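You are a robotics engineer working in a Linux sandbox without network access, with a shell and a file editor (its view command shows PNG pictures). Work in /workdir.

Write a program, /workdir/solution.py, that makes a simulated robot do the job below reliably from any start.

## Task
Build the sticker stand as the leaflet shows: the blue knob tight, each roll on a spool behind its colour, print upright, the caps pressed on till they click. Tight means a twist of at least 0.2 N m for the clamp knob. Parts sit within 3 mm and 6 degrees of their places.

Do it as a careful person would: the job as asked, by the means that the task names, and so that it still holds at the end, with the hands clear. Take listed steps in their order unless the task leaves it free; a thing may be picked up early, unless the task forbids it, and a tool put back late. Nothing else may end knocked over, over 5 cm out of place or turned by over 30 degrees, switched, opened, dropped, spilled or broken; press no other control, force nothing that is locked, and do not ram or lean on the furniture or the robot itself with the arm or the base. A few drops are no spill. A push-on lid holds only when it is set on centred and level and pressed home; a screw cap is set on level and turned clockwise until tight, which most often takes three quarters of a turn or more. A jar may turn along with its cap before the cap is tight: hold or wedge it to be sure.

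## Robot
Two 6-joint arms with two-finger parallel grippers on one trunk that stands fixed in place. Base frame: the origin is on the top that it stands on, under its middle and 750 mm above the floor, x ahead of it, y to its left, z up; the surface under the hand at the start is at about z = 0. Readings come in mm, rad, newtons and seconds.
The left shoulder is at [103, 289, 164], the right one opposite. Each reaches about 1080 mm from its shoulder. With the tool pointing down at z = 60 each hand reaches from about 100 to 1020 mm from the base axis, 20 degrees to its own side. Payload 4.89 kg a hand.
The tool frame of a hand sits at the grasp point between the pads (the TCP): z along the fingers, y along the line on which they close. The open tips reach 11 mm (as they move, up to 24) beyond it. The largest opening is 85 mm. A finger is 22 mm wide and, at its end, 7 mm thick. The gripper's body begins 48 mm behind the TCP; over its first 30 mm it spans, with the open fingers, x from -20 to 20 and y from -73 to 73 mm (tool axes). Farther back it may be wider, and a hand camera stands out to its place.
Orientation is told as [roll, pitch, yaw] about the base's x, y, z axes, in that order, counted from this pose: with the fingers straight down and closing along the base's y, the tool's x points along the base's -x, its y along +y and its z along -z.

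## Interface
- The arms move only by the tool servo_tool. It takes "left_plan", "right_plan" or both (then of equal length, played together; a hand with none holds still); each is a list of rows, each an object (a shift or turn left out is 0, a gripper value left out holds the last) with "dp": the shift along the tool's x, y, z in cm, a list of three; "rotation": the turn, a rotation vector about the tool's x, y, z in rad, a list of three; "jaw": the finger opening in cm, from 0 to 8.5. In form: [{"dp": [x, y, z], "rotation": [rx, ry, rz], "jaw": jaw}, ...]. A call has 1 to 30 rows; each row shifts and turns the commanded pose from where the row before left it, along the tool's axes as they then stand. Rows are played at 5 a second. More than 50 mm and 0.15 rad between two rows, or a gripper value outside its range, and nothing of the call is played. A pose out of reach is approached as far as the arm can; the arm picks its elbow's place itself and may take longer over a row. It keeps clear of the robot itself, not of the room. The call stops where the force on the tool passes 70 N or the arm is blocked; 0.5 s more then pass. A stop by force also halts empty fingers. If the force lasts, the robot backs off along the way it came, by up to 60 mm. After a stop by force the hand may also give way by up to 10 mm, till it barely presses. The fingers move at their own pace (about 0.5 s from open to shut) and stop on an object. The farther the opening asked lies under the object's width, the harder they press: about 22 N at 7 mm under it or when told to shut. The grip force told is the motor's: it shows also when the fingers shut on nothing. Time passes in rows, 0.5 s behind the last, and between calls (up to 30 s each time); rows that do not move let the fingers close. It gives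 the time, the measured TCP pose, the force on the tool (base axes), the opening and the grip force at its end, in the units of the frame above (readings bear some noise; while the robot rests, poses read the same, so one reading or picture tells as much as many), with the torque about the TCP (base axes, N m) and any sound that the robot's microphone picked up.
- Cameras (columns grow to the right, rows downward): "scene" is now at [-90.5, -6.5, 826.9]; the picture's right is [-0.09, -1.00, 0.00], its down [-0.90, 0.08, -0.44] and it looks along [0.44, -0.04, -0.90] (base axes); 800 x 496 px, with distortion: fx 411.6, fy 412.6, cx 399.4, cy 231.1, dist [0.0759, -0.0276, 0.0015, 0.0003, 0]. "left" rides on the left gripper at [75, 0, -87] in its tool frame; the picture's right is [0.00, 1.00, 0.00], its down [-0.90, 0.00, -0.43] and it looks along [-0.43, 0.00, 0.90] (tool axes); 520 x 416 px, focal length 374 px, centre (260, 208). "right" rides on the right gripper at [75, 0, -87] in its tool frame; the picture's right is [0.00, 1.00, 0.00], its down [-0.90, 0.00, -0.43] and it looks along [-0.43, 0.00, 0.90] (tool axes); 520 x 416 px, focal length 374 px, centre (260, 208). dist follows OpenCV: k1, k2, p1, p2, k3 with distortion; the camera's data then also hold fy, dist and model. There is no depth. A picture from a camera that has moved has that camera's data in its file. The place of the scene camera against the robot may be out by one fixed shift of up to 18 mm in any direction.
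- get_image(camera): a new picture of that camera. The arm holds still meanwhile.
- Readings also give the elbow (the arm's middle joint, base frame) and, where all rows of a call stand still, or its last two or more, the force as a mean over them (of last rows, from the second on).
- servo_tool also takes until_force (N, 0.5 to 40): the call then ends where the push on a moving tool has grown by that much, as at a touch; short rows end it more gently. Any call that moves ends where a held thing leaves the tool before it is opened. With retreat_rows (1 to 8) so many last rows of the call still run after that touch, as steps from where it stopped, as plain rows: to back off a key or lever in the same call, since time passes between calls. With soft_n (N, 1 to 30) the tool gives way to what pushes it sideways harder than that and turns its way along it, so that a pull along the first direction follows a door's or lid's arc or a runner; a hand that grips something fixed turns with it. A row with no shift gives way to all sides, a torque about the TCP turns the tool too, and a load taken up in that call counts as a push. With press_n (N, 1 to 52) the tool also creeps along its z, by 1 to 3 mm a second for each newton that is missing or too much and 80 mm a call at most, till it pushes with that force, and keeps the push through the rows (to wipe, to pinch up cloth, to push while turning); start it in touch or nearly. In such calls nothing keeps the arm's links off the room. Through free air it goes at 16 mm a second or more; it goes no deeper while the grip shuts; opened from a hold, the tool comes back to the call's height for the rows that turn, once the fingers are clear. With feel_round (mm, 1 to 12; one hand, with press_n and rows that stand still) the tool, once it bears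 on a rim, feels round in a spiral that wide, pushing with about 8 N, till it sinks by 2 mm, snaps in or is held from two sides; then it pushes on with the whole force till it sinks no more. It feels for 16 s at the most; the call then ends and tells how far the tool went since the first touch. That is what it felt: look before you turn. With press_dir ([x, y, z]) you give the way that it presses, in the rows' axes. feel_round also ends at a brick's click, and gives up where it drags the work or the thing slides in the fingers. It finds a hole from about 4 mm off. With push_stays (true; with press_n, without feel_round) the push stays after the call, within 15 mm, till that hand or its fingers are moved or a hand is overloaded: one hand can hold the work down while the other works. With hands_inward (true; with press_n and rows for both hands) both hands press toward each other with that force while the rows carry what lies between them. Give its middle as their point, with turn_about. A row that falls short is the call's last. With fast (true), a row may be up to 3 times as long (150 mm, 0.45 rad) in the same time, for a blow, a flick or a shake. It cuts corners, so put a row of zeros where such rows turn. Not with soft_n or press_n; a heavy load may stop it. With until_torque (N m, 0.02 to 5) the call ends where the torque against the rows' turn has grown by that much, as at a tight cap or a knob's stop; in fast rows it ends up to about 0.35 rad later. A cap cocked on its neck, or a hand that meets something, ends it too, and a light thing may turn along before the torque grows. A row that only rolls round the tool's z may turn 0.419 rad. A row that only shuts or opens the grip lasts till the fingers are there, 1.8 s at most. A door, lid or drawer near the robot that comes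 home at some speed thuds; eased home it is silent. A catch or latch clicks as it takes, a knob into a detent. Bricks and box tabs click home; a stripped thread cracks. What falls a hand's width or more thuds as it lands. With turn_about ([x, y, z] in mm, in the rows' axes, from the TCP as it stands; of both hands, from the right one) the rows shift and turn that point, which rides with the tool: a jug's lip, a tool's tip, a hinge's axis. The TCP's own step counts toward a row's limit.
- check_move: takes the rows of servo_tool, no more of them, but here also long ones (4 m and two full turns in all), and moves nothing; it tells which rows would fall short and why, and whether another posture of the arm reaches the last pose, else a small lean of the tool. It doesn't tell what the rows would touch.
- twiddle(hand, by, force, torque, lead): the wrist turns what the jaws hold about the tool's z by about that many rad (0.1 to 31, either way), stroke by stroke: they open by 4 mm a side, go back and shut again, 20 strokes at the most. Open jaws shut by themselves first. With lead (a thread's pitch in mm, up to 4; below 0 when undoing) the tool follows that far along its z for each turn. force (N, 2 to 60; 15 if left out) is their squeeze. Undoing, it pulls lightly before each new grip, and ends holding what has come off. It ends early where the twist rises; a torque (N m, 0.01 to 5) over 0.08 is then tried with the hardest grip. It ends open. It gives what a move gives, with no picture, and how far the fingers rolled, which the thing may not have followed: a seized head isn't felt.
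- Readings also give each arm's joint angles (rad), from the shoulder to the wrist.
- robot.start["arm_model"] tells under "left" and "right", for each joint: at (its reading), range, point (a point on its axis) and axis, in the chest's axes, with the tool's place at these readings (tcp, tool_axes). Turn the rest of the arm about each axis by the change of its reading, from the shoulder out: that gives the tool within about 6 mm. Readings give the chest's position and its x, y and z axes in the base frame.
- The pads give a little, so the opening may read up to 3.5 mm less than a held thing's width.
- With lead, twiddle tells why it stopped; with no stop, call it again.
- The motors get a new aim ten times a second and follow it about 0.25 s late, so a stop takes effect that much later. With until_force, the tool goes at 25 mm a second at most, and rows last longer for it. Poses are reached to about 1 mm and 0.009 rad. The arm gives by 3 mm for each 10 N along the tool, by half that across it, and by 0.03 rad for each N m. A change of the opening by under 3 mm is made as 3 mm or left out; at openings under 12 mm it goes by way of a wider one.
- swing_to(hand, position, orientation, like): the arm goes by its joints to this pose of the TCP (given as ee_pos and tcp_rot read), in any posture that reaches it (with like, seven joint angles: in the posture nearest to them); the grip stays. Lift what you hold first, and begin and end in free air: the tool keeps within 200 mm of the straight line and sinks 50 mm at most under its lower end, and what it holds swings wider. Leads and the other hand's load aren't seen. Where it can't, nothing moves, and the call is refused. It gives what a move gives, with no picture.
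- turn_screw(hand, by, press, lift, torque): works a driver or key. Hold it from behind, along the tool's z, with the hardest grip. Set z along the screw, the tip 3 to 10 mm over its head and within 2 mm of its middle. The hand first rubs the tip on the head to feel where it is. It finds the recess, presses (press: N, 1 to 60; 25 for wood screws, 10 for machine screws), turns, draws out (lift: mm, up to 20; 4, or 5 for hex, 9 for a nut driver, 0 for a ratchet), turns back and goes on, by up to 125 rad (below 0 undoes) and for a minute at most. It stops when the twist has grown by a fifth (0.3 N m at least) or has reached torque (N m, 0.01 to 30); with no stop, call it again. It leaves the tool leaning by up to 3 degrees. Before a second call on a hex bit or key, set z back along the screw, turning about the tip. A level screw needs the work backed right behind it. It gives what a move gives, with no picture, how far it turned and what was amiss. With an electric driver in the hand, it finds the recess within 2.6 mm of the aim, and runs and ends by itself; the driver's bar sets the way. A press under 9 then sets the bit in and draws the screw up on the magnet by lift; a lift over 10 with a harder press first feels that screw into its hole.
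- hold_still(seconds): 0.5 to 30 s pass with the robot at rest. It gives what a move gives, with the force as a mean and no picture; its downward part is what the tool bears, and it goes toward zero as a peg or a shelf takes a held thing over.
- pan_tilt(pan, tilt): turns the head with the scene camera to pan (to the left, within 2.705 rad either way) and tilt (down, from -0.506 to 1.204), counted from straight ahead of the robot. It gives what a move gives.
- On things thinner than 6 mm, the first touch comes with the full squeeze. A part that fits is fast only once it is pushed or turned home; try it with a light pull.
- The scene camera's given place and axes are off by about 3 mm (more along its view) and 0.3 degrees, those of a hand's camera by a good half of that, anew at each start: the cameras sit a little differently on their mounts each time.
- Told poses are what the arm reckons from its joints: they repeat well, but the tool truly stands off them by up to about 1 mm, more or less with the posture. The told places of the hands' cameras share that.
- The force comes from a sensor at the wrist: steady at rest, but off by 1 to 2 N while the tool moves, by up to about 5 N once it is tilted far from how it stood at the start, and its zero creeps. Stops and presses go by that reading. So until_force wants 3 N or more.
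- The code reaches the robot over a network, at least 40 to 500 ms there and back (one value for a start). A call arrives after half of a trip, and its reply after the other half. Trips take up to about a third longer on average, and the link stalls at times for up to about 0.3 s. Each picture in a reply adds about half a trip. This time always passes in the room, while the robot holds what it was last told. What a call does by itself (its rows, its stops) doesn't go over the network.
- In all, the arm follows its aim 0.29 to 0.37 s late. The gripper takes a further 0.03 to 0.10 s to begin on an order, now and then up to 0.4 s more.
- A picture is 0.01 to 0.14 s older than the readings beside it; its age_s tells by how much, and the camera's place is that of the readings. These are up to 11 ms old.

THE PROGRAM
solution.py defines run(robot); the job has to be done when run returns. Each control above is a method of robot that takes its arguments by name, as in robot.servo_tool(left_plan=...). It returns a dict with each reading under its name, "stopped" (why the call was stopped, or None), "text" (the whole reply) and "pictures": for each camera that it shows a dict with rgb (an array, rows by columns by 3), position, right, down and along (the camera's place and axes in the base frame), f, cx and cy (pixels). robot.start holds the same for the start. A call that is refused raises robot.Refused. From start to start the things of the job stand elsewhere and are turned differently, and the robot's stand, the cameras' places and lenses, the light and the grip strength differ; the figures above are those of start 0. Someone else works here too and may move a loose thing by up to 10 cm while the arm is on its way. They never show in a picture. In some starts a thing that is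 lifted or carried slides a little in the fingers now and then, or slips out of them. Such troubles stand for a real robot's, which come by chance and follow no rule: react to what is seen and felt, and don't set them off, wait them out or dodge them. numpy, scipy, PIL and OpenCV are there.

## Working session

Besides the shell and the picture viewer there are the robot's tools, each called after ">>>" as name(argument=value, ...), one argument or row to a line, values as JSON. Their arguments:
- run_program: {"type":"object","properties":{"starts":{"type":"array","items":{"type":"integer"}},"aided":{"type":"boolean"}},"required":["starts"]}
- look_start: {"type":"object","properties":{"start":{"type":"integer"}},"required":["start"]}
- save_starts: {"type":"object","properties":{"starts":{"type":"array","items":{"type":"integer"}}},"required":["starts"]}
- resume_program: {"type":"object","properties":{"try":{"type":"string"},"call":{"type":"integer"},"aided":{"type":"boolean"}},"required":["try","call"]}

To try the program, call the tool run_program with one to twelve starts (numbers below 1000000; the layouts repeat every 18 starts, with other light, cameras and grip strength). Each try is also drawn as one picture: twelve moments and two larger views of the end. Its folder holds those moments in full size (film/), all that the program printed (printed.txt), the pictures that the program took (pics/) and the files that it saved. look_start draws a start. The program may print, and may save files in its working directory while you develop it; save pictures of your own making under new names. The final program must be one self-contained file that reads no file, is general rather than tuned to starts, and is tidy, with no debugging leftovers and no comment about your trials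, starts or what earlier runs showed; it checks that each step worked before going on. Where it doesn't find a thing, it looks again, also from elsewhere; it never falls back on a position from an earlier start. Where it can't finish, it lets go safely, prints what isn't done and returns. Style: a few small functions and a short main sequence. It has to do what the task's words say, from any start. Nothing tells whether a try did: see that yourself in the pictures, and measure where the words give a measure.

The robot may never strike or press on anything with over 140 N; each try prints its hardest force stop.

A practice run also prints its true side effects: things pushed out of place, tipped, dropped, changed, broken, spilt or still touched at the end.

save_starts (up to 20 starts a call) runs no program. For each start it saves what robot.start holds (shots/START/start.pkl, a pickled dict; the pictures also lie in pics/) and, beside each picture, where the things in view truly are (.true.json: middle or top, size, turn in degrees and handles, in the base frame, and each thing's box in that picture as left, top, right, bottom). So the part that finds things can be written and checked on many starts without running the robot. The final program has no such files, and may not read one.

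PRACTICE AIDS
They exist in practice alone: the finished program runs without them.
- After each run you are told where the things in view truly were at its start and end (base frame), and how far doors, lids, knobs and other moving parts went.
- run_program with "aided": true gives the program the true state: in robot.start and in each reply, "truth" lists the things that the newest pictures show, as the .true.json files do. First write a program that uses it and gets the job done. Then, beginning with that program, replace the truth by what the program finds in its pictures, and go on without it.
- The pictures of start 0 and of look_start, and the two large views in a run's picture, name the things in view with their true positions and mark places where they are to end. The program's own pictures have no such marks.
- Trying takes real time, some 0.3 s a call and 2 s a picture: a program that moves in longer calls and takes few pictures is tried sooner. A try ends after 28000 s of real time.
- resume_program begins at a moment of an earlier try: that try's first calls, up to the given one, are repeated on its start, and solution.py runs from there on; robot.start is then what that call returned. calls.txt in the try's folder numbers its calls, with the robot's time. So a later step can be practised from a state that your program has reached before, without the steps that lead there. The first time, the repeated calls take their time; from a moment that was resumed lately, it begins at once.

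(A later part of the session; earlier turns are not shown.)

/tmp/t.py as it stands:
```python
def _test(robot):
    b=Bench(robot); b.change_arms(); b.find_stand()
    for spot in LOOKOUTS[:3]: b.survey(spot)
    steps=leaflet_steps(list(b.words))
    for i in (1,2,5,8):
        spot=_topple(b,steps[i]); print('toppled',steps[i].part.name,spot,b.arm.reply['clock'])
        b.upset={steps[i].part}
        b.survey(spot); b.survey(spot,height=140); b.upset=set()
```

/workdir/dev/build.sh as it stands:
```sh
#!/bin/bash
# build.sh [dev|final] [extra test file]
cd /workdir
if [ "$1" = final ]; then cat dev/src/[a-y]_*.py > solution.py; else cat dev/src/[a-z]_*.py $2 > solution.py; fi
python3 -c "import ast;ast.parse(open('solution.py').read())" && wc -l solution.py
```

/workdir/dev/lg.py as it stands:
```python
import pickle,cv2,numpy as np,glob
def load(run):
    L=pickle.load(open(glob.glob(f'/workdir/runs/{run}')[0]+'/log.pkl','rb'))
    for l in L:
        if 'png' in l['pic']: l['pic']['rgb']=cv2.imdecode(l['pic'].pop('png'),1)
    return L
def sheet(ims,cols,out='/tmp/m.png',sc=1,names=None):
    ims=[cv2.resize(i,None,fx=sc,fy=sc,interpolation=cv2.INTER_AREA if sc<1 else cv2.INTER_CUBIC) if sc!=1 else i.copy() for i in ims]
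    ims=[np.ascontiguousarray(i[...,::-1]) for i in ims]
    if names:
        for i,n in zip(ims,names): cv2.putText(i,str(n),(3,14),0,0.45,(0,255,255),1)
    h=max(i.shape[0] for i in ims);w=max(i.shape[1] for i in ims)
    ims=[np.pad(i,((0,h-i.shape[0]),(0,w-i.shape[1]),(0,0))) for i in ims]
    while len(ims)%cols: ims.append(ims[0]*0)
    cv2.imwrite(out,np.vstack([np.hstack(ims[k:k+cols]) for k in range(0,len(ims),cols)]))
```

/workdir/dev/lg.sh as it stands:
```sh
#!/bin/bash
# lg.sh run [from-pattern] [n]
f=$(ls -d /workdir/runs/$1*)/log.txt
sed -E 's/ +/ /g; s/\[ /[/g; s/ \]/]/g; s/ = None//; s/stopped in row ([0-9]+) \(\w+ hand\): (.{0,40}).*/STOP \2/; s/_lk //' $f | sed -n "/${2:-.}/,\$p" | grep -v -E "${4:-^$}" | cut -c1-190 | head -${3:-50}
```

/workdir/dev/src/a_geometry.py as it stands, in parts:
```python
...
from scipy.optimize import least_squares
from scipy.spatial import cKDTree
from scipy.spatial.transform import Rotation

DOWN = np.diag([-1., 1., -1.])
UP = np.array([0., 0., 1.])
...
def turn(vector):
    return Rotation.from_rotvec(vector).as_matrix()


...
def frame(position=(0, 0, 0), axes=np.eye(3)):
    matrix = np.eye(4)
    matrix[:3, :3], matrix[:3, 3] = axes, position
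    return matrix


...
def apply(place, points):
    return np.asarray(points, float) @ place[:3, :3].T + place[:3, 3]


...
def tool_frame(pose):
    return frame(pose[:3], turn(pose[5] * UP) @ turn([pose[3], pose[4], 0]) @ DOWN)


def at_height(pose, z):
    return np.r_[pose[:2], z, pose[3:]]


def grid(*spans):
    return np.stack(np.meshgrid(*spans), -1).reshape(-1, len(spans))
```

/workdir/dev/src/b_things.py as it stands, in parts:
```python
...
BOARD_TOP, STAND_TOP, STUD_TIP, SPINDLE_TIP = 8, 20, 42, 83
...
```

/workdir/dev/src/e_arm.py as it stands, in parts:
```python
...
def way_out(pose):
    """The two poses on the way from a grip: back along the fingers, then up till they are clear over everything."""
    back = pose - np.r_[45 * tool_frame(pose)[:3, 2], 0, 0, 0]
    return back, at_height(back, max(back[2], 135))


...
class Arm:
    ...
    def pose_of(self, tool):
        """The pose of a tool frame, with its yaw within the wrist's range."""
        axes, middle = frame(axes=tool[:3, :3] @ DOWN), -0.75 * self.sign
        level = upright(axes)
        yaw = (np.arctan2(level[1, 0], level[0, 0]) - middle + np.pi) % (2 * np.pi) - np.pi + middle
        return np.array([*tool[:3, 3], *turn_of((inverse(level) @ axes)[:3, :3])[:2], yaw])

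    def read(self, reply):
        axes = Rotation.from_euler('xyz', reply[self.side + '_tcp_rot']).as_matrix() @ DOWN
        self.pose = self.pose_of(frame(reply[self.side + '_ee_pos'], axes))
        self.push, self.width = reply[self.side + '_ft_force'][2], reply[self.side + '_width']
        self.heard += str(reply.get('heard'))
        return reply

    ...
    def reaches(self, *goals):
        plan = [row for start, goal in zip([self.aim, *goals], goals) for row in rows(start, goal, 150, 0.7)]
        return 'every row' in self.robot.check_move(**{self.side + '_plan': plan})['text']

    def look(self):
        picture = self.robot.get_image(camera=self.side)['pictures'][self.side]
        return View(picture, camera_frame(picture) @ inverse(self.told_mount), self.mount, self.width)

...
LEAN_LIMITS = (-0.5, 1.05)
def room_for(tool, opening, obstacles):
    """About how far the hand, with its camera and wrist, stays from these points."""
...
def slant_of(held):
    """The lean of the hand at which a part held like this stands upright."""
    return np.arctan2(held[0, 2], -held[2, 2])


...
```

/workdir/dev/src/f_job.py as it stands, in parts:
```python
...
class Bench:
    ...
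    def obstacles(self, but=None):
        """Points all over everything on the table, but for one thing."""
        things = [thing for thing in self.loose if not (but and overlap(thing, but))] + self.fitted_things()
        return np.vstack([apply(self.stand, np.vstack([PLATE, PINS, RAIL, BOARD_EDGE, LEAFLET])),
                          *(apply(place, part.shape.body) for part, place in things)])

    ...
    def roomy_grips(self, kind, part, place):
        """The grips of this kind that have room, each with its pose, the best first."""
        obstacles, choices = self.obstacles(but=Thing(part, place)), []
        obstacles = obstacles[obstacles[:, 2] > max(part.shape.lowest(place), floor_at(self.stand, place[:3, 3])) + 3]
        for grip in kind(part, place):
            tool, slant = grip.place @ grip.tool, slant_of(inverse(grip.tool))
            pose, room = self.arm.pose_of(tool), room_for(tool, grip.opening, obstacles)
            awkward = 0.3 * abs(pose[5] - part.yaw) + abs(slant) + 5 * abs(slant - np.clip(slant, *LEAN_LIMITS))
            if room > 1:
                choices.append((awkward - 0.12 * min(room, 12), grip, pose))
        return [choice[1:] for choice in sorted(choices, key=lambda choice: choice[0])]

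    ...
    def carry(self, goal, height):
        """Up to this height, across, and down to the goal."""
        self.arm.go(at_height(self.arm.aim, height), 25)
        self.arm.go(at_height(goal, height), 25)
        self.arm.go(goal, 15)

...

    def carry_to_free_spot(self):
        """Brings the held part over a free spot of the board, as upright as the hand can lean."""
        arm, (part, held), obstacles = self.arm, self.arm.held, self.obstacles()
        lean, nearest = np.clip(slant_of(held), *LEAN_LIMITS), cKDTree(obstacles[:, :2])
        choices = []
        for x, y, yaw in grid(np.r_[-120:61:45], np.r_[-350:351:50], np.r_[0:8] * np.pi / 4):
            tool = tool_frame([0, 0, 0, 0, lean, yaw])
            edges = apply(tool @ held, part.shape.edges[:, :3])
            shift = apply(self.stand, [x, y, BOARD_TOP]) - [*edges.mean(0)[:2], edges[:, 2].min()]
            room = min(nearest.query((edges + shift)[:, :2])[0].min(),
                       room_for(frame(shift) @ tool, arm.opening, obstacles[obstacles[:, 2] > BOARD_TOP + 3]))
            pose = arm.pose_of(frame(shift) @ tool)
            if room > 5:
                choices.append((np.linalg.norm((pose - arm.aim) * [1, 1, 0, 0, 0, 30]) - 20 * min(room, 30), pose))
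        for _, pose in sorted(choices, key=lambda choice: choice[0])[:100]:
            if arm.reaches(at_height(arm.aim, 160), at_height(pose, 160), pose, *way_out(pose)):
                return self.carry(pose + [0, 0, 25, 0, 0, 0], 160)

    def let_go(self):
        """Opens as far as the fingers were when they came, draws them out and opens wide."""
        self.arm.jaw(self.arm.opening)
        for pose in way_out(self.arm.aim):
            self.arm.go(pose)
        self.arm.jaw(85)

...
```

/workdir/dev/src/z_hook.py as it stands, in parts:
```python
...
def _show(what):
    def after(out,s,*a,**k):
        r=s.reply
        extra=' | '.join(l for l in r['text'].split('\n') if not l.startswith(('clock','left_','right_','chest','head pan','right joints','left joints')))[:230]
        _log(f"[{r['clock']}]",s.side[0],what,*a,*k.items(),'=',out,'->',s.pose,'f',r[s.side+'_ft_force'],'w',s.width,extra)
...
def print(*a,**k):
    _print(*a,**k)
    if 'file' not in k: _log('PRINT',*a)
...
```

```bash
cd /workdir; dev/lg.sh 023_start104 "look 4 " 130 "unreach|jaw 85|look " | cut -c1-170; grep -c unreach runs/023_start104/log.txt
```

```text
 survey [270 -300] {} yello[285 -226 9] red r[365 -320 8] green[379 -226 9] cap[200 -226 10] cap[205 -301 10] cap[280 -316 9]
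[35.9] r go [215.55 337.55 280. 0. 0.45 -0.] -> [214.7 337.1 280.1 0. 0.45 0.] f [-0.4, -0.3, 0.8] w 85.1 
 survey [186. 338.] {} clamp[187 337 2] spool[301 360 6] spool[236 254 5] spool[361 249 6]
[44.0] r go [188.03 321.44 135. 0. -0.25 1.62] -> [187.7 321.1 135.5 0. -0.25 1.62] f [-0.4, 0.3, 1.3] w 85.1 
 follow clamp knob OK [187.55 336.57 9.25] tilt 0.0 yaw -0.0 d [0.3 -0.02 7.03] score 0.74
[49.2] r go [192.9 322.38 135. 0. -0.25 1.93] -> [192.6 322.4 135.1 -0. -0.25 1.93] f [-0.4, 0.4, 0.7] w 85.1 
[50.8] r jaw 53.2 -> [192.6 322.4 135.1 -0. -0.25 1.93] f [-0.5, 0.5, 0.8] w 53.2 
[53.8] r probe [192.9 322.38 79.79 0. -0.25 1.93] ('step', 10) = False -> [192.5 322.1 80.1 -0. -0.25 1.93] f [-0.6, 0.3, 1.4] w 53.2 
[56.4] r probe [188.97 332.8 36.19 0. -0.25 1.93] ('step', 10) = False -> [188.5 333.1 36.5 -0. -0.25 1.93] f [-0.4, -0.5, 1.2] w 53.2 
 follow clamp knob OK [187.15 336.76 9.21] tilt 0.0 yaw -0.0 d [-0.4 0.19 -0.04] score 0.73
[57.9] r jaw 0 -> [188.5 333. 36.5 -0. -0.25 1.94] f [-0.4, -0.4, 1.6] w 31.5 
[61.1] r probe [188.97 332.8 10. 0. -0.25 1.93] ('step', 4) = True -> [188.5 333. 36.4 -0. -0.25 1.94] f [-0.6, -0.3, 2.1] w 31.5 STOP the force on the tool changed by as
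[62.3] r jaw 53.2 -> [188.4 332.9 36.3 -0. -0.25 1.94] f [-0.4, -0.1, 1.4] w 53.6 
[63.5] r go [192.9 322.38 80. 0. -0.25 1.93] -> [192.6 322. 79.4 -0. -0.25 1.93] f [-0.2, 0.6, 0.5] w 53.6 
[64.6] r go [192.9 322.38 135. 0. -0.25 1.93] -> [192.5 322.8 135.3 -0. -0.25 1.94] f [-0.3, 0.2, 0.2] w 53.6 
PRINT toppled clamp knob [188.5 333.] 65.8
[70.0] r go [218.5 333. 280. 0. 0.45 -0.] -> [218.9 333.1 280.1 -0. 0.45 0.] f [0.1, 0.0, -0.2] w 85.1 
 survey [188. 333.] {} clamp[187 337 0] spool[236 254 6] spool[301 360 6] spool[362 249 6]
[74.4] r go [218.5 333. 140. 0. 0.45 -0.] -> [218.3 333.1 140.3 0. 0.45 0.] f [-0.4, 0.7, 0.8] w 85.1 
 survey [188. 333.] {'height': 140} clamp[186 336 6] spool[301 360 8]
[78.3] r go [391.73 249.31 280. 0. 0.45 -0.] -> [391.8 248.7 279.7 0. 0.45 0.] f [-0.5, 0.2, 0.3] w 85.1 
 survey [362. 249.] {} spool[234 255 6] spool[360 250 6] clamp[187 336 10] spool[299 361 6]
[83.8] r go [331.88 248.19 135. -0. -0.5 0.05] -> [331.5 248. 135.2 -0. -0.5 0.05] f [-0.4, -0.1, 0.1] w 85.1 
 follow spool OK [361.58 250.03 8.89] tilt 0.0 yaw 0.0 d [1.51 0.4 3.13] score 0.92
[85.9] r go [333.35 250.13 135. -0. -0.5 -0.] -> [333.3 250.4 134.7 -0. -0.5 0.] f [-0.5, -0.4, 0.1] w 85.1 
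[87.3] r jaw 46 -> [333.2 250.5 134.7 -0. -0.5 -0.01] f [-0.3, -0.6, 0.3] w 46.4 
[89.7] r probe [333.35 250.13 95.19 -0. -0.5 -0.] ('step', 10) = False -> [333.5 250.8 95.2 -0. -0.5 -0.01] f [-0.3, -0.2, -0.2] w 46.4 
[92.3] r probe [354.93 250.05 55.7 -0. -0.5 -0.] ('step', 10) = False -> [354.6 250.2 55.6 -0. -0.5 -0.01] f [-0.2, -0.4, -0.1] w 46.4 
 follow spool OK [361.7 250.04 8.97] tilt 0.0 yaw 0.0 d [0.11 0.01 0.08] score 0.82
[93.8] r jaw 0 -> [354.5 250.2 55.7 -0. -0.5 -0.01] f [-0.4, -0.1, 0.2] w 23.9 
[98.4] r go [354.93 250.05 160. -0. -0.5 -0.] 25 -> [354.9 250.2 160. -0. -0.5 -0.01] f [-0.5, 0.0, -0.7] w 23.9 
[102.8] r go [379.53 339.37 160. 0. 1.05 -1.57] 25 -> [379.1 339. 160.2 0. 1.05 -1.57] f [-0.5, -0.4, 2.9] w 23.9 
[104.7] r go [379.53 339.37 79.88 0. 1.05 -1.57] 15 -> [379.2 339.5 79.1 0. 1.05 -1.57] f [-0.3, 0.2, 3.1] w 23.9 
[107.4] r probe [379.43 339.41 10. 0. 1.05 -1.57] ('step', 4) = True -> [373.6 331.2 75.6 0.01 1.05 -1.57] f [-0.5, 0.9, 2.1] w 23.9 the right forearm leant on something,
[108.6] r jaw 46 -> [373.6 331.1 75.7 0.01 1.05 -1.57] f [-0.5, 1.1, 2.9] w 46.0 hardest press of base, trunk or arm so far: 75 N | stops so far: 1
[109.8] r go [373.39 292.08 97.83 0.01 1.05 -1.57] -> [373.3 292.4 97.4 0.01 1.05 -1.57] f [-0.8, 1.1, 3.0] w 46.0 hardest press of base, trunk or arm so far: 75 N | stop
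[110.7] r go [373.39 292.08 135. 0.01 1.05 -1.57] -> [373.7 291.8 135.6 0.01 1.05 -1.57] f [-0.3, 0.2, 2.3] w 46.0 hardest press of base, trunk or arm so far: 75 N | stop
PRINT toppled spool [373.6 331.2] 111.9
[114.6] r go [394.5 309.68 280. 0. 0.45 -0.8] -> [394.3 308.9 280.2 0. 0.45 -0.8] f [-0.3, 0.5, 1.3] w 84.7 hardest press of base, trunk or arm so far: 75 N | stops so fa
 survey [374. 331.] {} spool[234 254 5] spool[300 361 5] clamp[187 337 8]
[120.9] r go [403.6 331.2 140. 0. 0.45 -0.] -> [403.7 330.9 139.7 0. 0.44 0.] f [-0.1, 0.6, 1.0] w 84.7 hardest press of base, trunk or arm so far: 75 N | stops so far: 1
 survey [374. 331.] {'height': 140} spool[300 360 8]
[128.0] r go [395.07 -320.39 280. 0. 0.45 -0.] -> [394.8 -319.9 279.6 0. 0.44 -0.] f [-0.3, 0.8, 0.2] w 84.7 hardest press of base, trunk or arm so far: 75 N | stops so f
 survey [365. -320.] {} red r[364 -321 9] yello[284 -226 8] cap[201 -227 13] green[379 -225 8] cap[280 -316 10] cap[206 -301 11]
[132.2] r go [370 -170 350 0 0 0] -> [369.9 -170.2 350.2 0. 0. 0.] f [-0.4, -0.5, -0.1] w 84.7 hardest press of base, trunk or arm so far: 75 N | stops so far: 1
[134.9] r go [270 -115 670 0 0 0] -> [269.6 -115.4 669.3 0. -0. 0.] f [-0.5, -0.3, -0.6] w 84.7 hardest press of base, trunk or arm so far: 75 N | stops so far: 1
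[137.5] l go [370 170 350 0 0 0] -> [370.4 170. 350.6 0. 0. -0.] f [0.5, -0.2, 0.1] w 85.1 hardest press of base, trunk or arm so far: 75 N | stops so far: 1
[140.4] l go [300. 0. 280. 0. 0.45 0.] -> [299.8 0.1 279.6 0. 0.44 -0.] f [0.7, -1.3, -2.1] w 85.1 hardest press of base, trunk or arm so far: 75 N | stops so far: 1
 mount [1.49 2.56 -0.26]
[143.9] l go [338.62 -325.54 135. -0. -0.5 0.19] -> [340. -325.7 135.5 0. -0.5 0.19] f [-0.1, 1.6, 1.5] w 85.1 hardest press of base, trunk or arm so far: 75 N | stops so
 follow red roll OK [363.77 -319.86 8.85] tilt 0.0 yaw 0.0 d [-0.66 0.75 0.26] score 0.92
[146.3] l go [337.5 -320.15 135. -0. -0.5 0.01] -> [337.9 -320.1 135.2 -0.01 -0.5 0.02] f [0.5, 1.3, 0.7] w 85.1 hardest press of base, trunk or arm so far: 75 N | stops 
[147.5] l jaw 78 -> [337.9 -320.1 135.3 -0.01 -0.5 0.02] f [0.5, 1.3, 0.6] w 78.5 hardest press of base, trunk or arm so far: 75 N | stops so far: 1
[150.2] l probe [337.5 -320.15 86.66 -0. -0.5 0.01] ('step', 10) = False -> [337.9 -320.2 86.5 0. -0.5 0.01] f [0.4, 1.8, 2.2] w 78.5 hardest press of base, trunk or arm 
[152.8] l probe [359.07 -319.91 47.17 -0. -0.5 0.01] ('step', 10) = False -> [359.3 -320.3 47. 0. -0.5 0.01] f [-0.1, 1.5, 2.0] w 78.5 hardest press of base, trunk or arm
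 follow red roll OK [363.99 -319.77 8.46] tilt 0.0 yaw 0.0 d [0.22 0.09 -0.39] score 0.79
[155.3] l jaw 0 -> [359.2 -320.2 47.5 0. -0.5 0.01] f [-0.5, 1.9, 1.3] w 56.0 hardest press of base, trunk or arm so far: 75 N | stops so far: 1
[158.8] l go [359.07 -319.91 160. -0. -0.5 0.01] 25 -> [359.3 -320. 159.8 0. -0.5 0.01] f [0.6, 2.0, -0.4] w 56.0 hardest press of base, trunk or arm so far: 75 N | stops
[164.4] l go [366.24 246.71 160. 0. 1.05 -2.36] 25 -> [365.5 247.2 159.6 0.01 1.05 -2.35] f [2.4, 3.0, 0.8] w 56.0 hardest press of base, trunk or arm so far: 75 N | stop
[166.6] l go [366.24 246.71 67.26 0. 1.05 -2.36] 15 -> [365.6 246.5 66.1 0.01 1.05 -2.35] f [2.9, 3.0, 1.2] w 56.0 hardest press of base, trunk or arm so far: 75 N | stop
[169.1] l probe [366.05 246.65 10. 0. 1.05 -2.36] ('step', 4) = True -> [366.3 246.8 41.4 0.01 1.05 -2.35] f [2.2, 2.7, 2.0] w 56.0 hardest press of base, trunk or arm so
[170.2] l jaw 78 -> [366.3 246.8 41.3 0.01 1.05 -2.35] f [2.5, 2.9, 1.9] w 78.1 hardest press of base, trunk or arm so far: 75 N | stops so far: 1
[171.4] l go [338.41 219.07 63.78 0. 1.05 -2.36] -> [338.6 219.4 64. 0.01 1.05 -2.35] f [2.5, 3.5, 1.3] w 78.1 hardest press of base, trunk or arm so far: 75 N | stops so
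[172.6] l go [338.41 219.07 135. 0. 1.05 -2.36] -> [338.9 218.9 134.7 0.01 1.05 -2.35] f [2.9, 3.7, 1.3] w 78.1 hardest press of base, trunk or arm so far: 75 N | stops s
PRINT toppled red roll [366.3 246.8] 173.8
[178.5] l go [396.3 246.8 280. 0. 0.45 0.] -> [396.9 246.6 280.6 -0. 0.45 0.] f [0.7, -1.8, -2.7] w 85.1 hardest press of base, trunk or arm so far: 75 N | stops so far: 
 survey [366. 247.] {} spool[233 255 3] red r[394 274 39]t89h-135 spool[299 362 3] clamp[186 337 7]
[184.1] l go [396.3 246.8 140. 0. 0.45 0.] -> [397.1 247.4 140.1 -0. 0.45 0.] f [0.2, -1.5, -1.3] w 85.1 hardest press of base, trunk or arm so far: 75 N | stops so far: 
 survey [366. 247.] {'height': 140} red r[394 274 38]t89h-135 spool[300 361 5]
[190.6] l go [231.36 -227.11 280. 0. 0.45 0.] -> [230.4 -227.9 278.8 0. 0.45 0.] f [0.2, -1.0, -2.3] w 85.1 hardest press of base, trunk or arm so far: 75 N | stops so fa
 survey [201. -227.] {} yello[285 -225 7] green[380 -225 5] cap[200 -225 8] cap[280 -315 6] cap[205 -300 6]
[195.1] l go [170.87 -224.53 135. -0. -0.5 -0.01] -> [170.5 -225.3 134.4 -0. -0.5 -0.01] f [0.5, 1.5, 0.9] w 85.1 hardest press of base, trunk or arm so far: 75 N | stops
 follow cap OK [198.82 -224.53 8.91] tilt 0.0 yaw -0.0 d [-1.03 0.36 1.29] score 0.78
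[197.6] l go [171.47 -214.96 135. -0. -0.5 -0.34] -> [171.4 -215.3 134.7 -0. -0.5 -0.34] f [-0.2, 1.0, 0.0] w 85.1 hardest press of base, trunk or arm so far: 75 N | stop
[198.7] l jaw 43.8 -> [171.5 -215.3 134.7 -0. -0.5 -0.34] f [0.1, 1.0, 0.3] w 44.5 hardest press of base, trunk or arm so far: 75 N | stops so far: 1
[201.9] l probe [171.47 -214.96 76.68 -0. -0.5 -0.34] ('step', 10) = False -> [170.4 -215.3 75.9 -0. -0.5 -0.34] f [-0.1, 0.4, 1.6] w 44.5 hardest press of base, trunk or
[204.4] l probe [191.83 -222.08 37.19 -0. -0.5 -0.34] ('step', 10) = False -> [191.3 -221.6 36.7 -0. -0.5 -0.34] f [-0.6, 0.9, 1.3] w 44.5 hardest press of base, trunk or
 follow cap OK [199.16 -224.58 8.15] tilt 0.0 yaw 0.0 d [0.34 -0.05 -0.76] score 0.60
[206.6] l jaw 0 -> [191. -221.5 37.4 -0. -0.5 -0.34] f [-0.9, 1.3, 3.6] w 21.7 hardest press of base, trunk or arm so far: 75 N | stops so far: 1
[210.9] l probe [191.83 -222.08 10. -0. -0.5 -0.34] ('step', 4) = True -> [191. -221.5 37.4 -0. -0.5 -0.34] f [0.1, 0.7, 2.7] w 21.7 hardest press of base, trunk or arm s
[212.1] l jaw 43.8 -> [191. -221.5 37.3 -0. -0.5 -0.34] f [-0.5, 1.1, 1.4] w 44.5 hardest press of base, trunk or arm so far: 75 N | stops so far: 1
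[213.4] l go [171.47 -214.96 76.89 -0. -0.5 -0.34] -> [171.2 -214.6 76.5 -0. -0.5 -0.34] f [0.4, 0.8, 0.7] w 44.5 hardest press of base, trunk or arm so far: 75 N | stops
[214.6] l go [171.47 -214.96 135. -0. -0.5 -0.34] -> [171.4 -215.2 134.8 0. -0.5 -0.34] f [0.0, 0.7, 0.1] w 44.5 hardest press of base, trunk or arm so far: 75 N | stops 
PRINT toppled cap [191. -221.5] 215.8
[218.3] l go [221. -221.5 280. 0. 0.45 0.] -> [221. -222.4 280.3 0. 0.45 0.] f [0.0, -1.9, -2.1] w 85.1 hardest press of base, trunk or arm so far: 75 N | stops so far: 1
 survey [191. -222.] {} yello[285 -225 7] green[380 -225 7] cap[200 -225 8] cap[205 -300 6] cap[280 -315 6]
[226.4] l go [221. -221.5 140. 0. 0.45 0.] -> [220.9 -221.4 139.7 0. 0.45 0.] f [0.4, -1.5, -1.9] w 85.1 hardest press of base, trunk or arm so far: 75 N | stops so far: 
 survey [191. -222.] {'height': 140} yello[285 -225 8] cap[200 -224 8] cap[205 -299 8]
91
```

View /workdir/runs/023_start104/film.png

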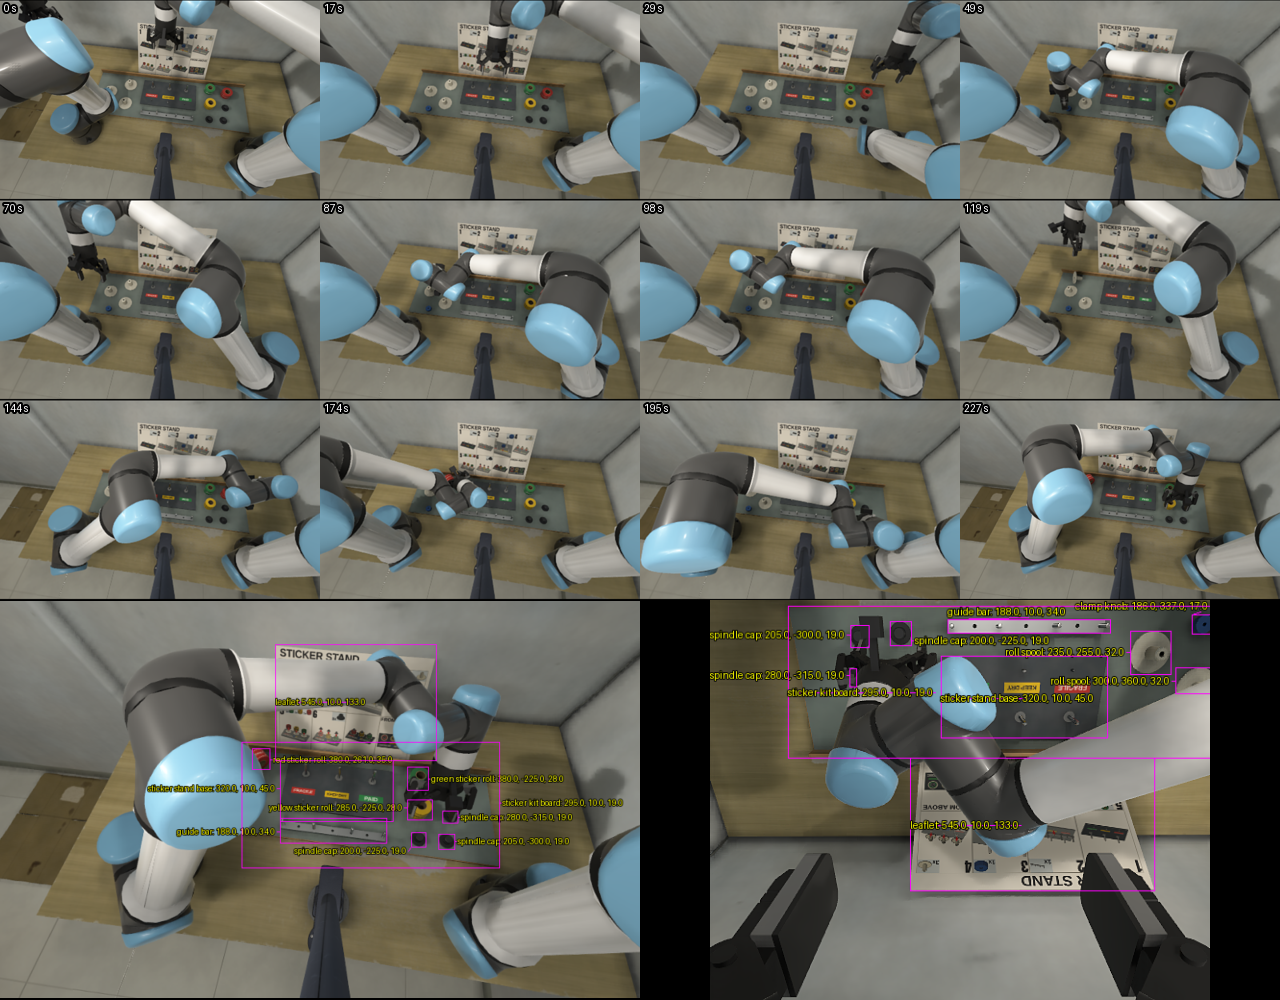

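```bash
cd /workdir; python3 - <<'EOF'
import pickle,numpy as np,glob
np.set_printoptions(precision=2,suppress=True,linewidth=200)
s=pickle.load(open(sorted(glob.glob('shots/*/start.pkl'))[0],'rb'))
for side in ('left','right'):
    m=s['arm_model'][side]
    for k,v in m.items():
        if isinstance(v,list) and isinstance(v[0],dict):
            for j in v: print(side,j)
        else: print(side,k,v)
print([k for k in s if k not in('pictures','arm_model')])
for f in sorted(glob.glob('shots/*/start.pkl'))[:20]:
    s=pickle.load(open(f,'rb')); m=s['arm_model']; print(f.split('/')[1], s['chest position'], [ (m[a]['joints'][0]['point'] if 'joints' in m[a] else None) for a in m])
EOF
grep -m3 "leant" runs/023_start104/log.txt | cut -c100-420; grep -c "leant" runs/*/log.txt | grep -v ":0"; grep "unreach" runs/023_start104/log.txt | awk '{print $(NF-2),$(NF-1),$NF}' | sort | uniq -c | sort -rn | head -20
```

```text
left at [-0.31364, -0.06091, 0.0, 1.80764, 1.74655, 1.56992, -0.31486]
left range [[-2.96706, 2.96706], [-1.65806, 1.95477], [0.0, 0.0], [0.03491, 2.86234], [-1.15192, 4.76475], [-2.96706, 2.96706], [-3.05433, 3.05433]]
left point [[60.0, 420.0, 0.0], [102.6, 288.7, 0.0], [102.6, 288.7, 0.0], [37.6, 405.4, 424.2], [404.7, 524.4, 355.6], [443.9, 403.6, 355.6], [539.0, 434.4, 255.6]]
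left axis [[0.0, 0.0, -1.0], [-0.3085, 0.9512, 0.0], [0.0, 0.0, 0.0], [-0.3085, 0.9512, 0.0], [0.3085, -0.9512, 0.0], [0.9512, 0.3085, -0.0001], [-0.0002, 0.0009, 1.0]]
left slides [False, False, False, False, False, False, False]
left tcp [539.0, 434.3, 113.6]
left tool_axes [[-1.0, 0.0012, -0.0002], [0.0012, 1.0, -0.0009], [0.0002, -0.0009, -1.0]]
right at [0.40195, 0.25203, 0.0, 1.36694, 1.61932, 1.57115, 0.40177]
right range [[-2.96706, 2.96706], [-1.65806, 1.95477], [0.0, 0.0], [0.03491, 2.86234], [-1.15192, 4.76475], [-2.96706, 2.96706], [-3.05433, 3.05433]]
right point [[60.0, -420.0, 0.0], [6.0, -293.0, 0.0], [6.0, -293.0, 0.0], [154.8, -372.1, 411.6], [515.1, -218.9, 392.7], [465.5, -102.1, 392.7], [557.5, -63.0, 292.7]]
right axis [[0.0, 0.0, 1.0], [-0.3912, 0.9203, 0.0], [0.0, 0.0, 0.0], [-0.3912, 0.9203, 0.0], [0.3912, -0.9203, 0.0], [-0.9203, -0.3912, -0.0003], [0.0004, -0.0001, -1.0]]
right slides [False, False, False, False, False, False, False]
right tcp [557.6, -63.0, 150.7]
right tool_axes [[-1.0, -0.0001, -0.0004], [-0.0001, 1.0, -0.0001], [0.0004, -0.0001, -1.0]]
['stopped', 'text', 'clock', 'left_ee_pos', 'left_tcp_rot', 'left_ft_force', 'left_moment', 'left_width', 'left_finger_force', 'left_joint angles', 'left_elbow', 'right_ee_pos', 'right_tcp_rot', 'right_ft_force', 'right_moment', 'right_width', 'right_finger_force', 'right_joint angles', 'right_elbow', 'chest position', 'chest axes', 'head pan, tilt']
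0 [-0.0, -0.1, 163.8] [None, None]
1 [-0.0, -0.1, 164.0] [None, None]
10 [0.0, -0.1, 163.9] [None, None]
11 [0.0, 0.1, 164.3] [None, None]
12 [-0.0, -0.2, 163.9] [None, None]
13 [0.0, -0.2, 164.0] [None, None]
14 [0.0, 0.1, 164.0] [None, None]
15 [0.1, -0.0, 163.8] [None, None]
16 [-0.1, 0.0, 164.1] [None, None]
17 [-0.1, 0.1, 164.1] [None, None]
2 [0.1, 0.1, 164.1] [None, None]
3 [0.1, -0.2, 163.9] [None, None]
4 [-0.0, -0.2, 163.9] [None, None]
5 [0.1, 0.1, 164.1] [None, None]
6 [0.1, 0.2, 164.0] [None, None]
7 [-0.1, 0.0, 164.0] [None, None]
8 [0.0, 0.0, 163.9] [None, None]
9 [-0.1, -0.0, 164.0] [None, None]
5.6    0.01   1.05  -1.57] f [-0.5, 0.9, 2.1] w 23.9 the right forearm leant on something, up to 77 N | hardest press of base, trunk or arm so far: 75 N | stops so far: 1 | stopped in row 7 (right hand): the arm was blocked (forearm on something outside); the commanded pose is now t
runs/023_start104/log.txt:1
     12 0. 1.05 -2.36]
      7 0. 1.05 3.14]
      7 0. 1.05 1.57]
      7 0. 1.05 -3.14]
      7 0. 1.05 -1.57]
      4 1.05 0. ]
      4 0. 1.05 -0.79]
      3 0. 1.05 2.36]
      2 0. -0.5 1.15]
      2 0. -0.5 0.75]
      2 0. -0.5 0.05]
      2 0. -0.5 -1.52]
      2 0. -0.5 -1.13]
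      2 0. -0.5 -0.82]
      2 0. -0.5 -0.73]
      2 0. -0.5 -0.42]
      2 0. -0.5 -0.34]
      2 0. -0.5 -0.03]
      2 0. -0.25 1.54]
      2 -0.5 -2. ]
```

```bash
cd /workdir; cat > dev/ed.py <<'EOF'
def sub(path, old, new):
    p='/workdir/dev/src/'+path; s=open(p).read(); assert s.count(old)==1,(path,old,s.count(old)); open(p,'w').write(s.replace(old,new))
def cut(path, start, end, new):
    p='/workdir/dev/src/'+path; s=open(p).read(); i=s.index(start); j=s.index(end,i) if end else len(s); open(p,'w').write(s[:i]+new+s[j:])
EOF
cd dev; python3 - <<'EOF'
from ed import *
sub('e_arm.py','''    def look(self):''','''    def room(self, tool, opening, obstacles):
        """About how far the hand and the wrist's three joints stay from these points, the table and its edges."""
        last = apply(tool, [0, 0, -242])
        x, y, _ = last - [60, 420 * self.sign, 0]
        across = turn((np.arctan2(y, x) + self.sign * np.arcsin(min(1, 133 / np.hypot(x, y)))) * UP)[:, 1]
        outward = np.cross(tool[:3, 2], across)
        middle = last - 100 * outward / np.linalg.norm(outward)
        joints = np.array([last, middle, middle + 127 * self.sign * across])
        gaps = np.r_[cdist(joints, obstacles).min(1), joints[:, 2] - BOARD_TOP, 640 - abs(joints[:, :2]).max(1)]
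        return min(gaps.min() - 75, room_for(tool, opening, obstacles))

    def look(self):''')
sub('a_geometry.py','from scipy.spatial import cKDTree\n','from scipy.spatial import cKDTree\nfrom scipy.spatial.distance import cdist\n')
sub('f_job.py','pose, room = self.arm.pose_of(tool), room_for(tool, grip.opening, obstacles)','pose, room = self.arm.pose_of(tool), self.arm.room(tool, grip.opening, obstacles)')
cut('f_job.py','    def carry_to_free_spot','    def let_go','''    def carry_to_free_spot(self):
        """Brings the held part over a free spot of the board, as upright as the hand can lean there."""
        arm, (part, held), obstacles = self.arm, self.arm.held, self.obstacles()
        slant, nearest, tall = slant_of(held), cKDTree(obstacles[:, :2]), obstacles[obstacles[:, 2] > BOARD_TOP + 3]
        leans, choices = np.unique(np.clip(slant, LEAN_LIMITS[0], [0.6, 0.8, LEAN_LIMITS[1]])), []
        for x, y, yaw, lean in grid(np.r_[-125:61:45], np.r_[-360:361:60], np.r_[0:12] * np.pi / 6, leans):
            tool = tool_frame([0, 0, 0, 0, lean, yaw])
            edges = apply(tool @ held, part.shape.edges[:, :3])
            shift = apply(self.stand, [x, y, BOARD_TOP]) - [*edges.mean(0)[:2], edges[:, 2].min()]
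            room, pose = nearest.query((edges + shift)[:, :2])[0].min(), arm.pose_of(frame(shift) @ tool)
            if room > 8 and arm.room(tool_frame(pose), arm.opening, tall) > 5:
                way = np.linalg.norm((pose - arm.aim) * [1, 1, 0, 0, 0, 30])
                choices.append((way - 20 * min(room, 30) + 1000 * abs(slant - lean), pose))
        for _, pose in sorted(choices, key=lambda choice: choice[0])[:200]:
            if arm.reaches(at_height(arm.aim, 160), at_height(pose, 160), pose, *way_out(pose)):
                return self.carry(pose + [0, 0, 25, 0, 0, 0], 160)

''')
sub('z_hook.py',"'right joints','left joints')","'right joints','left joints','hardest press')")
EOF
cd ..; dev/build.sh dev /tmp/t.py
```

```text
1027 solution.py
```

>>> run_program(
  starts=[104,101],
  aided=true,
)

```text
start 104: the program ran to its end; ended at 243 s after 222 calls; force stops 0; side effects: none; picture: runs/024_start104/film.png
truly, at the start (base frame, mm): roll spool middle [360.0, 250.0, 32.0], turned -90.0 degrees; red sticker roll middle [365.0, -320.0, 28.0], turned -90.0 degrees; roll spool middle [235.0, 255.0, 32.0], turned -90.0 degrees; yellow sticker roll middle [285.0, -225.0, 28.0], turned -90.0 degrees; roll spool middle [300.0, 360.0, 32.0], turned -90.0 degrees; green sticker roll middle [380.0, -225.0, 28.0], turned -90.0 degrees; guide bar middle [188.0, 10.0, 34.0], turned -90.0 degrees; spindle cap middle [200.0, -225.0, 19.0], turned -90.0 degrees; spindle cap middle [205.0, -300.0, 19.0], turned -90.0 degrees; spindle cap middle [280.0, -315.0, 19.0], turned -90.0 degrees; leaflet middle [545.0, 10.0, 133.0], turned -90.0 degrees; sticker stand base middle [320.0, 10.0, 45.0], turned -90.0 degrees; sticker kit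 board middle [295.0, 10.0, 19.0], turned -90.0 degrees
truly, at the end (base frame, mm): roll spool middle [383.0, 229.0, 29.0], turned -153.0 degrees; red sticker roll middle [367.0, -361.0, 36.0], turned 90.0 degrees; roll spool middle [235.0, 255.0, 32.0], turned -90.0 degrees; yellow sticker roll middle [285.0, -225.0, 28.0], turned -90.0 degrees; roll spool middle [300.0, 360.0, 32.0], turned -90.0 degrees; green sticker roll middle [380.0, -225.0, 28.0], turned -90.0 degrees; guide bar middle [188.0, 10.0, 34.0], turned -90.0 degrees; spindle cap middle [203.0, -222.0, 21.0], turned -64.0 degrees; spindle cap middle [205.0, -300.0, 19.0], turned -90.0 degrees; spindle cap middle [280.0, -315.0, 19.0], turned -90.0 degrees; sticker stand base middle [320.0, 10.0, 45.0], turned -90.0 degrees; sticker kit board middle [295.0, 10.0, 19.0], turned -90.0 degrees; leaflet middle [545.0, 10.0, 133.0], turned -90.0 degrees
toppled clamp knob [206.  370.4] 75.2
toppled spool [384.2 233.9] 117.7
toppled red roll [ 358.1 -349.9] 181.8
toppled cap [ 209.8 -230.3] 232.3

start 101: the program ran to its end; ended at 222 s after 188 calls; force stops 0; side effects: none; picture: runs/024_start101/film.png
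truly, at the start (base frame, mm): roll spool middle [360.0, 200.0, 32.0], turned -90.0 degrees; red sticker roll middle [365.0, -370.0, 28.0], turned -90.0 degrees; roll spool middle [235.0, 205.0, 32.0], turned -90.0 degrees; yellow sticker roll middle [302.0, -267.0, 28.0], turned -64.0 degrees; roll spool middle [300.0, 310.0, 32.0], turned -90.0 degrees; green sticker roll middle [380.0, -275.0, 28.0], turned -90.0 degrees; guide bar middle [188.0, -40.0, 34.0], turned -90.0 degrees; spindle cap middle [200.0, -275.0, 19.0], turned -90.0 degrees; spindle cap middle [205.0, -350.0, 19.0], turned -90.0 degrees; spindle cap middle [280.0, -365.0, 19.0], turned -90.0 degrees; clamp knob middle [200.0, 295.0, 17.0], turned -90.0 degrees; leaflet middle [549.0, -53.0, 133.0], turned -89.0 degrees; sticker stand base middle [320.0, -40.0, 45.0], turned -90.0 degrees; sticker kit board middle [295.0, -40.0, 19.0], turned -90.0 degrees
truly, at the end (base frame, mm): roll spool middle [326.0, 240.0, 32.0], turned -138.0 degrees; roll spool middle [235.0, 205.0, 32.0], turned -90.0 degrees; yellow sticker roll middle [302.0, -267.0, 28.0], turned -64.0 degrees; roll spool middle [300.0, 310.0, 32.0], turned -90.0 degrees; green sticker roll middle [380.0, -275.0, 28.0], turned -90.0 degrees; guide bar middle [188.0, -40.0, 34.0], turned -90.0 degrees; spindle cap middle [222.0, -280.0, 19.0], turned 19.0 degrees; spindle cap middle [205.0, -350.0, 19.0], turned -90.0 degrees; spindle cap middle [280.0, -365.0, 19.0], turned -90.0 degrees; clamp knob middle [197.0, 321.0, 24.0], turned -90.0 degrees; sticker stand base middle [320.0, -40.0, 45.0], turned -90.0 degrees; sticker kit board middle [295.0, -40.0, 19.0], turned -90.0 degrees; leaflet middle [549.0, -53.0, 133.0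], turned -89.0 degrees
toppled clamp knob [208.6 320.9] 60.4
toppled spool [326.1 186.5] 95.5
toppled red roll [ 367.9 -396.4] 158.5
toppled cap [ 209.7 -279.6] 211.9
```

```bash
cd /workdir; for r in 024_start104 024_start101; do dev/lg.sh $r "look 4 " 300 "unreach|jaw" | grep -E "survey \[|probe.*10\. |PRINT|leant|look.*survey" | cut -c1-200 | sed -E 's/ -> .*\] f / f /' | tr '\n' '|' | sed 's/survey|//g; s/|/\n/g' | tail -n +2; done
```

```text
look 5  survey [186. 337.] {} clamp[187 337 2] spool[301 360 6] spool[236 254 6] spool[362 249 6]
[70.4] r probe [206.12 369.93 10. -0. 0.8 -0.] ('step', 4) = True f [-0.1, 0.4, 0.8] w 31.2 STOP the force on the tool changed by as much
PRINT toppled clamp knob [206. 370.4] 75.2
look 8  survey [206. 370.] {} clamp[177 370 -5] spool[301 360 6] spool[361 249 7] spool[236 254 5]
look 9  survey [206. 370.] {'height': 140} spool[236 254 8] clamp[178 370 5] spool[301 360 9]
look 10  survey [361. 249.] {} spool[360 250 6] spool[299 361 6] clamp[178 370 9] spool[234 255 6]
[112.5] r probe [383.68 234.15 10. 0. 0.8 -1.05] ('step', 4) = True f [-0.1, 0.5, 3.5] w 23.9 STOP the force on the tool changed by as much
PRINT toppled spool [384.2 233.9] 117.7
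look 13  survey [384. 234.] {} spool[373 247 43]t121h-62 spool[233 255 5] spool[299 361 6] clamp[177 371 7]
look 14  survey [384. 234.] {'height': 140} spool[373 248 43]t117h-63 spool[246 250 37]t55h-24
look 15  survey [365. -320.] {} red r[365 -321 9] yello[285 -226 9] cap[202 -227 13] green[380 -225 8] cap[206 -301 11] cap[280 -316 10]
[177.1] l probe [358.59 -349.94 10. 0. 0.8 -3.14] ('step', 4) = True f [-0.1, 2.0, 2.2] w 55.7 STOP the force on the tool changed by as much
PRINT toppled red roll [358.1 -349.9] 181.8
look 19  survey [358. -350.] {} yello[285 -225 8] green[380 -225 6] guide[188 10 7] cap[200 -225 7] cap[280 -314 9] cap[205 -299 9]
look 20  survey [358. -350.] {'height': 140} yello[286 -225 8] green[380 -226 8] cap[281 -315 9] red r[387 -361 40]t90h-180
look 21  survey [200. -225.] {} yello[284 -225 8] cap[200 -225 8] green[379 -225 7] cap[204 -300 6] cap[280 -315 6]
[227.2] l probe [209.88 -230.21 10. -0. 0.8 0.] ('step', 4) = True f [0.4, -2.8, -2.2] w 21.3 STOP the force on the tool changed by as much
PRINT toppled cap [209.8 -230.3] 232.3
look 24  survey [210. -230.] {} yello[285 -225 8] green[380 -225 7] cap[195 -226 24]t119h26 cap[205 -300 6] cap[280 -315 6]
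look 25  survey [210. -230.] {'height': 140} yello[285 -225 8] cap[195 -226 25]t119h26 cap[205 -300 8] cap[280 -314 8]
look 5  survey [198. 295.] {} clamp[200 296 -2] spool[301 310 4] spool[235 204 4] spool[361 199 5]
[56.0] r probe [208.35 320.46 10. 0. 0.8 0.] ('step', 4) = True f [-1.6, 1.6, 1.3] w 30.8 STOP the force on the tool changed by as much
PRINT toppled clamp knob [208.6 320.9] 60.4
look 8  survey [209. 321.] {} spool[301 310 4] spool[235 204 4] spool[361 199 5] clamp[211 321 28]t89h180
look 9  survey [209. 321.] {'height': 140} spool[235 205 7] spool[301 310 7] clamp[188 321 24]t94h-0
look 10  survey [361. 199.] {} spool[360 200 4] spool[299 311 4] spool[234 205 5]
PRINT toppled spool [326.1 186.5] 95.5
look 13  survey [326. 186.] {} spool[326 241 5] spool[234 206 5] spool[300 312 5]
look 14  survey [326. 186.] {'height': 140} spool[235 206 6] spool[326 241 6] spool[310 293 40]t117h116
look 15  survey [365. -370.] {} red r[365 -370 8] yello[303 -267 8] cap[203 -276 13] cap[281 -365 11] green[381 -275 7] cap[207 -350 11]
[154.1] l probe [367.56 -396.07 10. -0. 0.8 -3.67] ('step', 4) = True f [0.0, 0.7, -1.3] w 55.8 STOP the force on the tool changed by as much
PRINT toppled red roll [367.9 -396.4] 158.5
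look 19  survey [368. -396.] {} yello[302 -266 10] guide[190 -41 10] red r[382 -411 36]t91h150 cap[205 -351 8] cap[200 -275 8] green[381 -276 6] cap[280 -366 7]
look 20  survey [368. -396.] {'height': 140} cap[282 -365 9] cap[207 -350 8] green[381 -275 7] red r[384 -410 40]t91h151 yello[304 -268 9]
look 21  survey [200. -275.] {} yello[301 -267 10] cap[199 -274 8] green[380 -275 5] cap[204 -350 5] cap[280 -365 3]
[207.3] l probe [209.85 -279.72 10. 0. 0.8 0.] ('step', 4) = True f [-0.5, -1.1, 1.6] w 21.8 STOP the force on the tool changed by as much
PRINT toppled cap [209.7 -279.6] 211.9
look 24  survey [210. -280.] {} yello[302 -267 10] green[380 -275 7] cap[281 -366 3] cap[205 -350 6] cap[222 -280 31]t179h-22
look 25  survey [210. -280.] {'height': 140} yello[302 -267 8] cap[205 -350 8] cap[222 -279 30]t178h-57 cap[280 -365 8]
```

```bash
cd /workdir/dev; cat > t14.py <<'EOF'
from ot import *
def load(run): return pickle.load(open(glob.glob(f'/workdir/runs/{run}')[0]+'/log.pkl','rb'))
if __name__=='__main__':
  ims=[];names=[]
  for run,idx in (('024_start104',(9,14,20,25)),('024_start101',(9,14,20,25))):
    L=load(run)
    for i in idx:
        ims.append((255*(cv2.imdecode(L[i]['pic']['png'],1)[::-1,::-1]/255.)**0.75).astype(np.uint8)); names.append(f'{run} {i}')
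        print(run,i,[(t['name'][:9],t['centre'],t.get('foot_top_z'),{k:v for k,v in t.items() if k not in('name','centre','foot_top_z','box','size','yaw')}) for t in L[i]['truth'] if np.hypot(*(np.array(t['centre'][:2])-L[i]['pose'][:2]+[30,0]))<60])
  sheet(ims,4,names=names)
EOF
python3 t14.py
```

```text
024_start104 9 [('clamp kno', [178.0, 370.0, 17.0], [8.0, 26.0], {'tilt': 0})]
024_start104 14 [('roll spoo', [383.0, 229.0, 29.0], [-14.0, 72.0], {'tilt': 120})]
024_start104 20 [('red stick', [367.0, -361.0, 36.0], [2.0, 70.0], {'tilt': 90})]
024_start104 25 [('spindle c', [203.0, -222.0, 21.0], [0.0, 43.0], {'tilt': 116})]
024_start101 9 [('clamp kno', [197.0, 321.0, 24.0], [1.0, 47.0], {'tilt': 90})]
024_start101 14 [('roll spoo', [326.0, 240.0, 32.0], [8.0, 55.0], {'tilt': 0})]
024_start101 20 [('red stick', [365.0, -400.0, 36.0], [7.0, 65.0], {'tilt': 90})]
024_start101 25 [('spindle c', [222.0, -280.0, 19.0], [8.0, 29.0], {'tilt': 180})]
```

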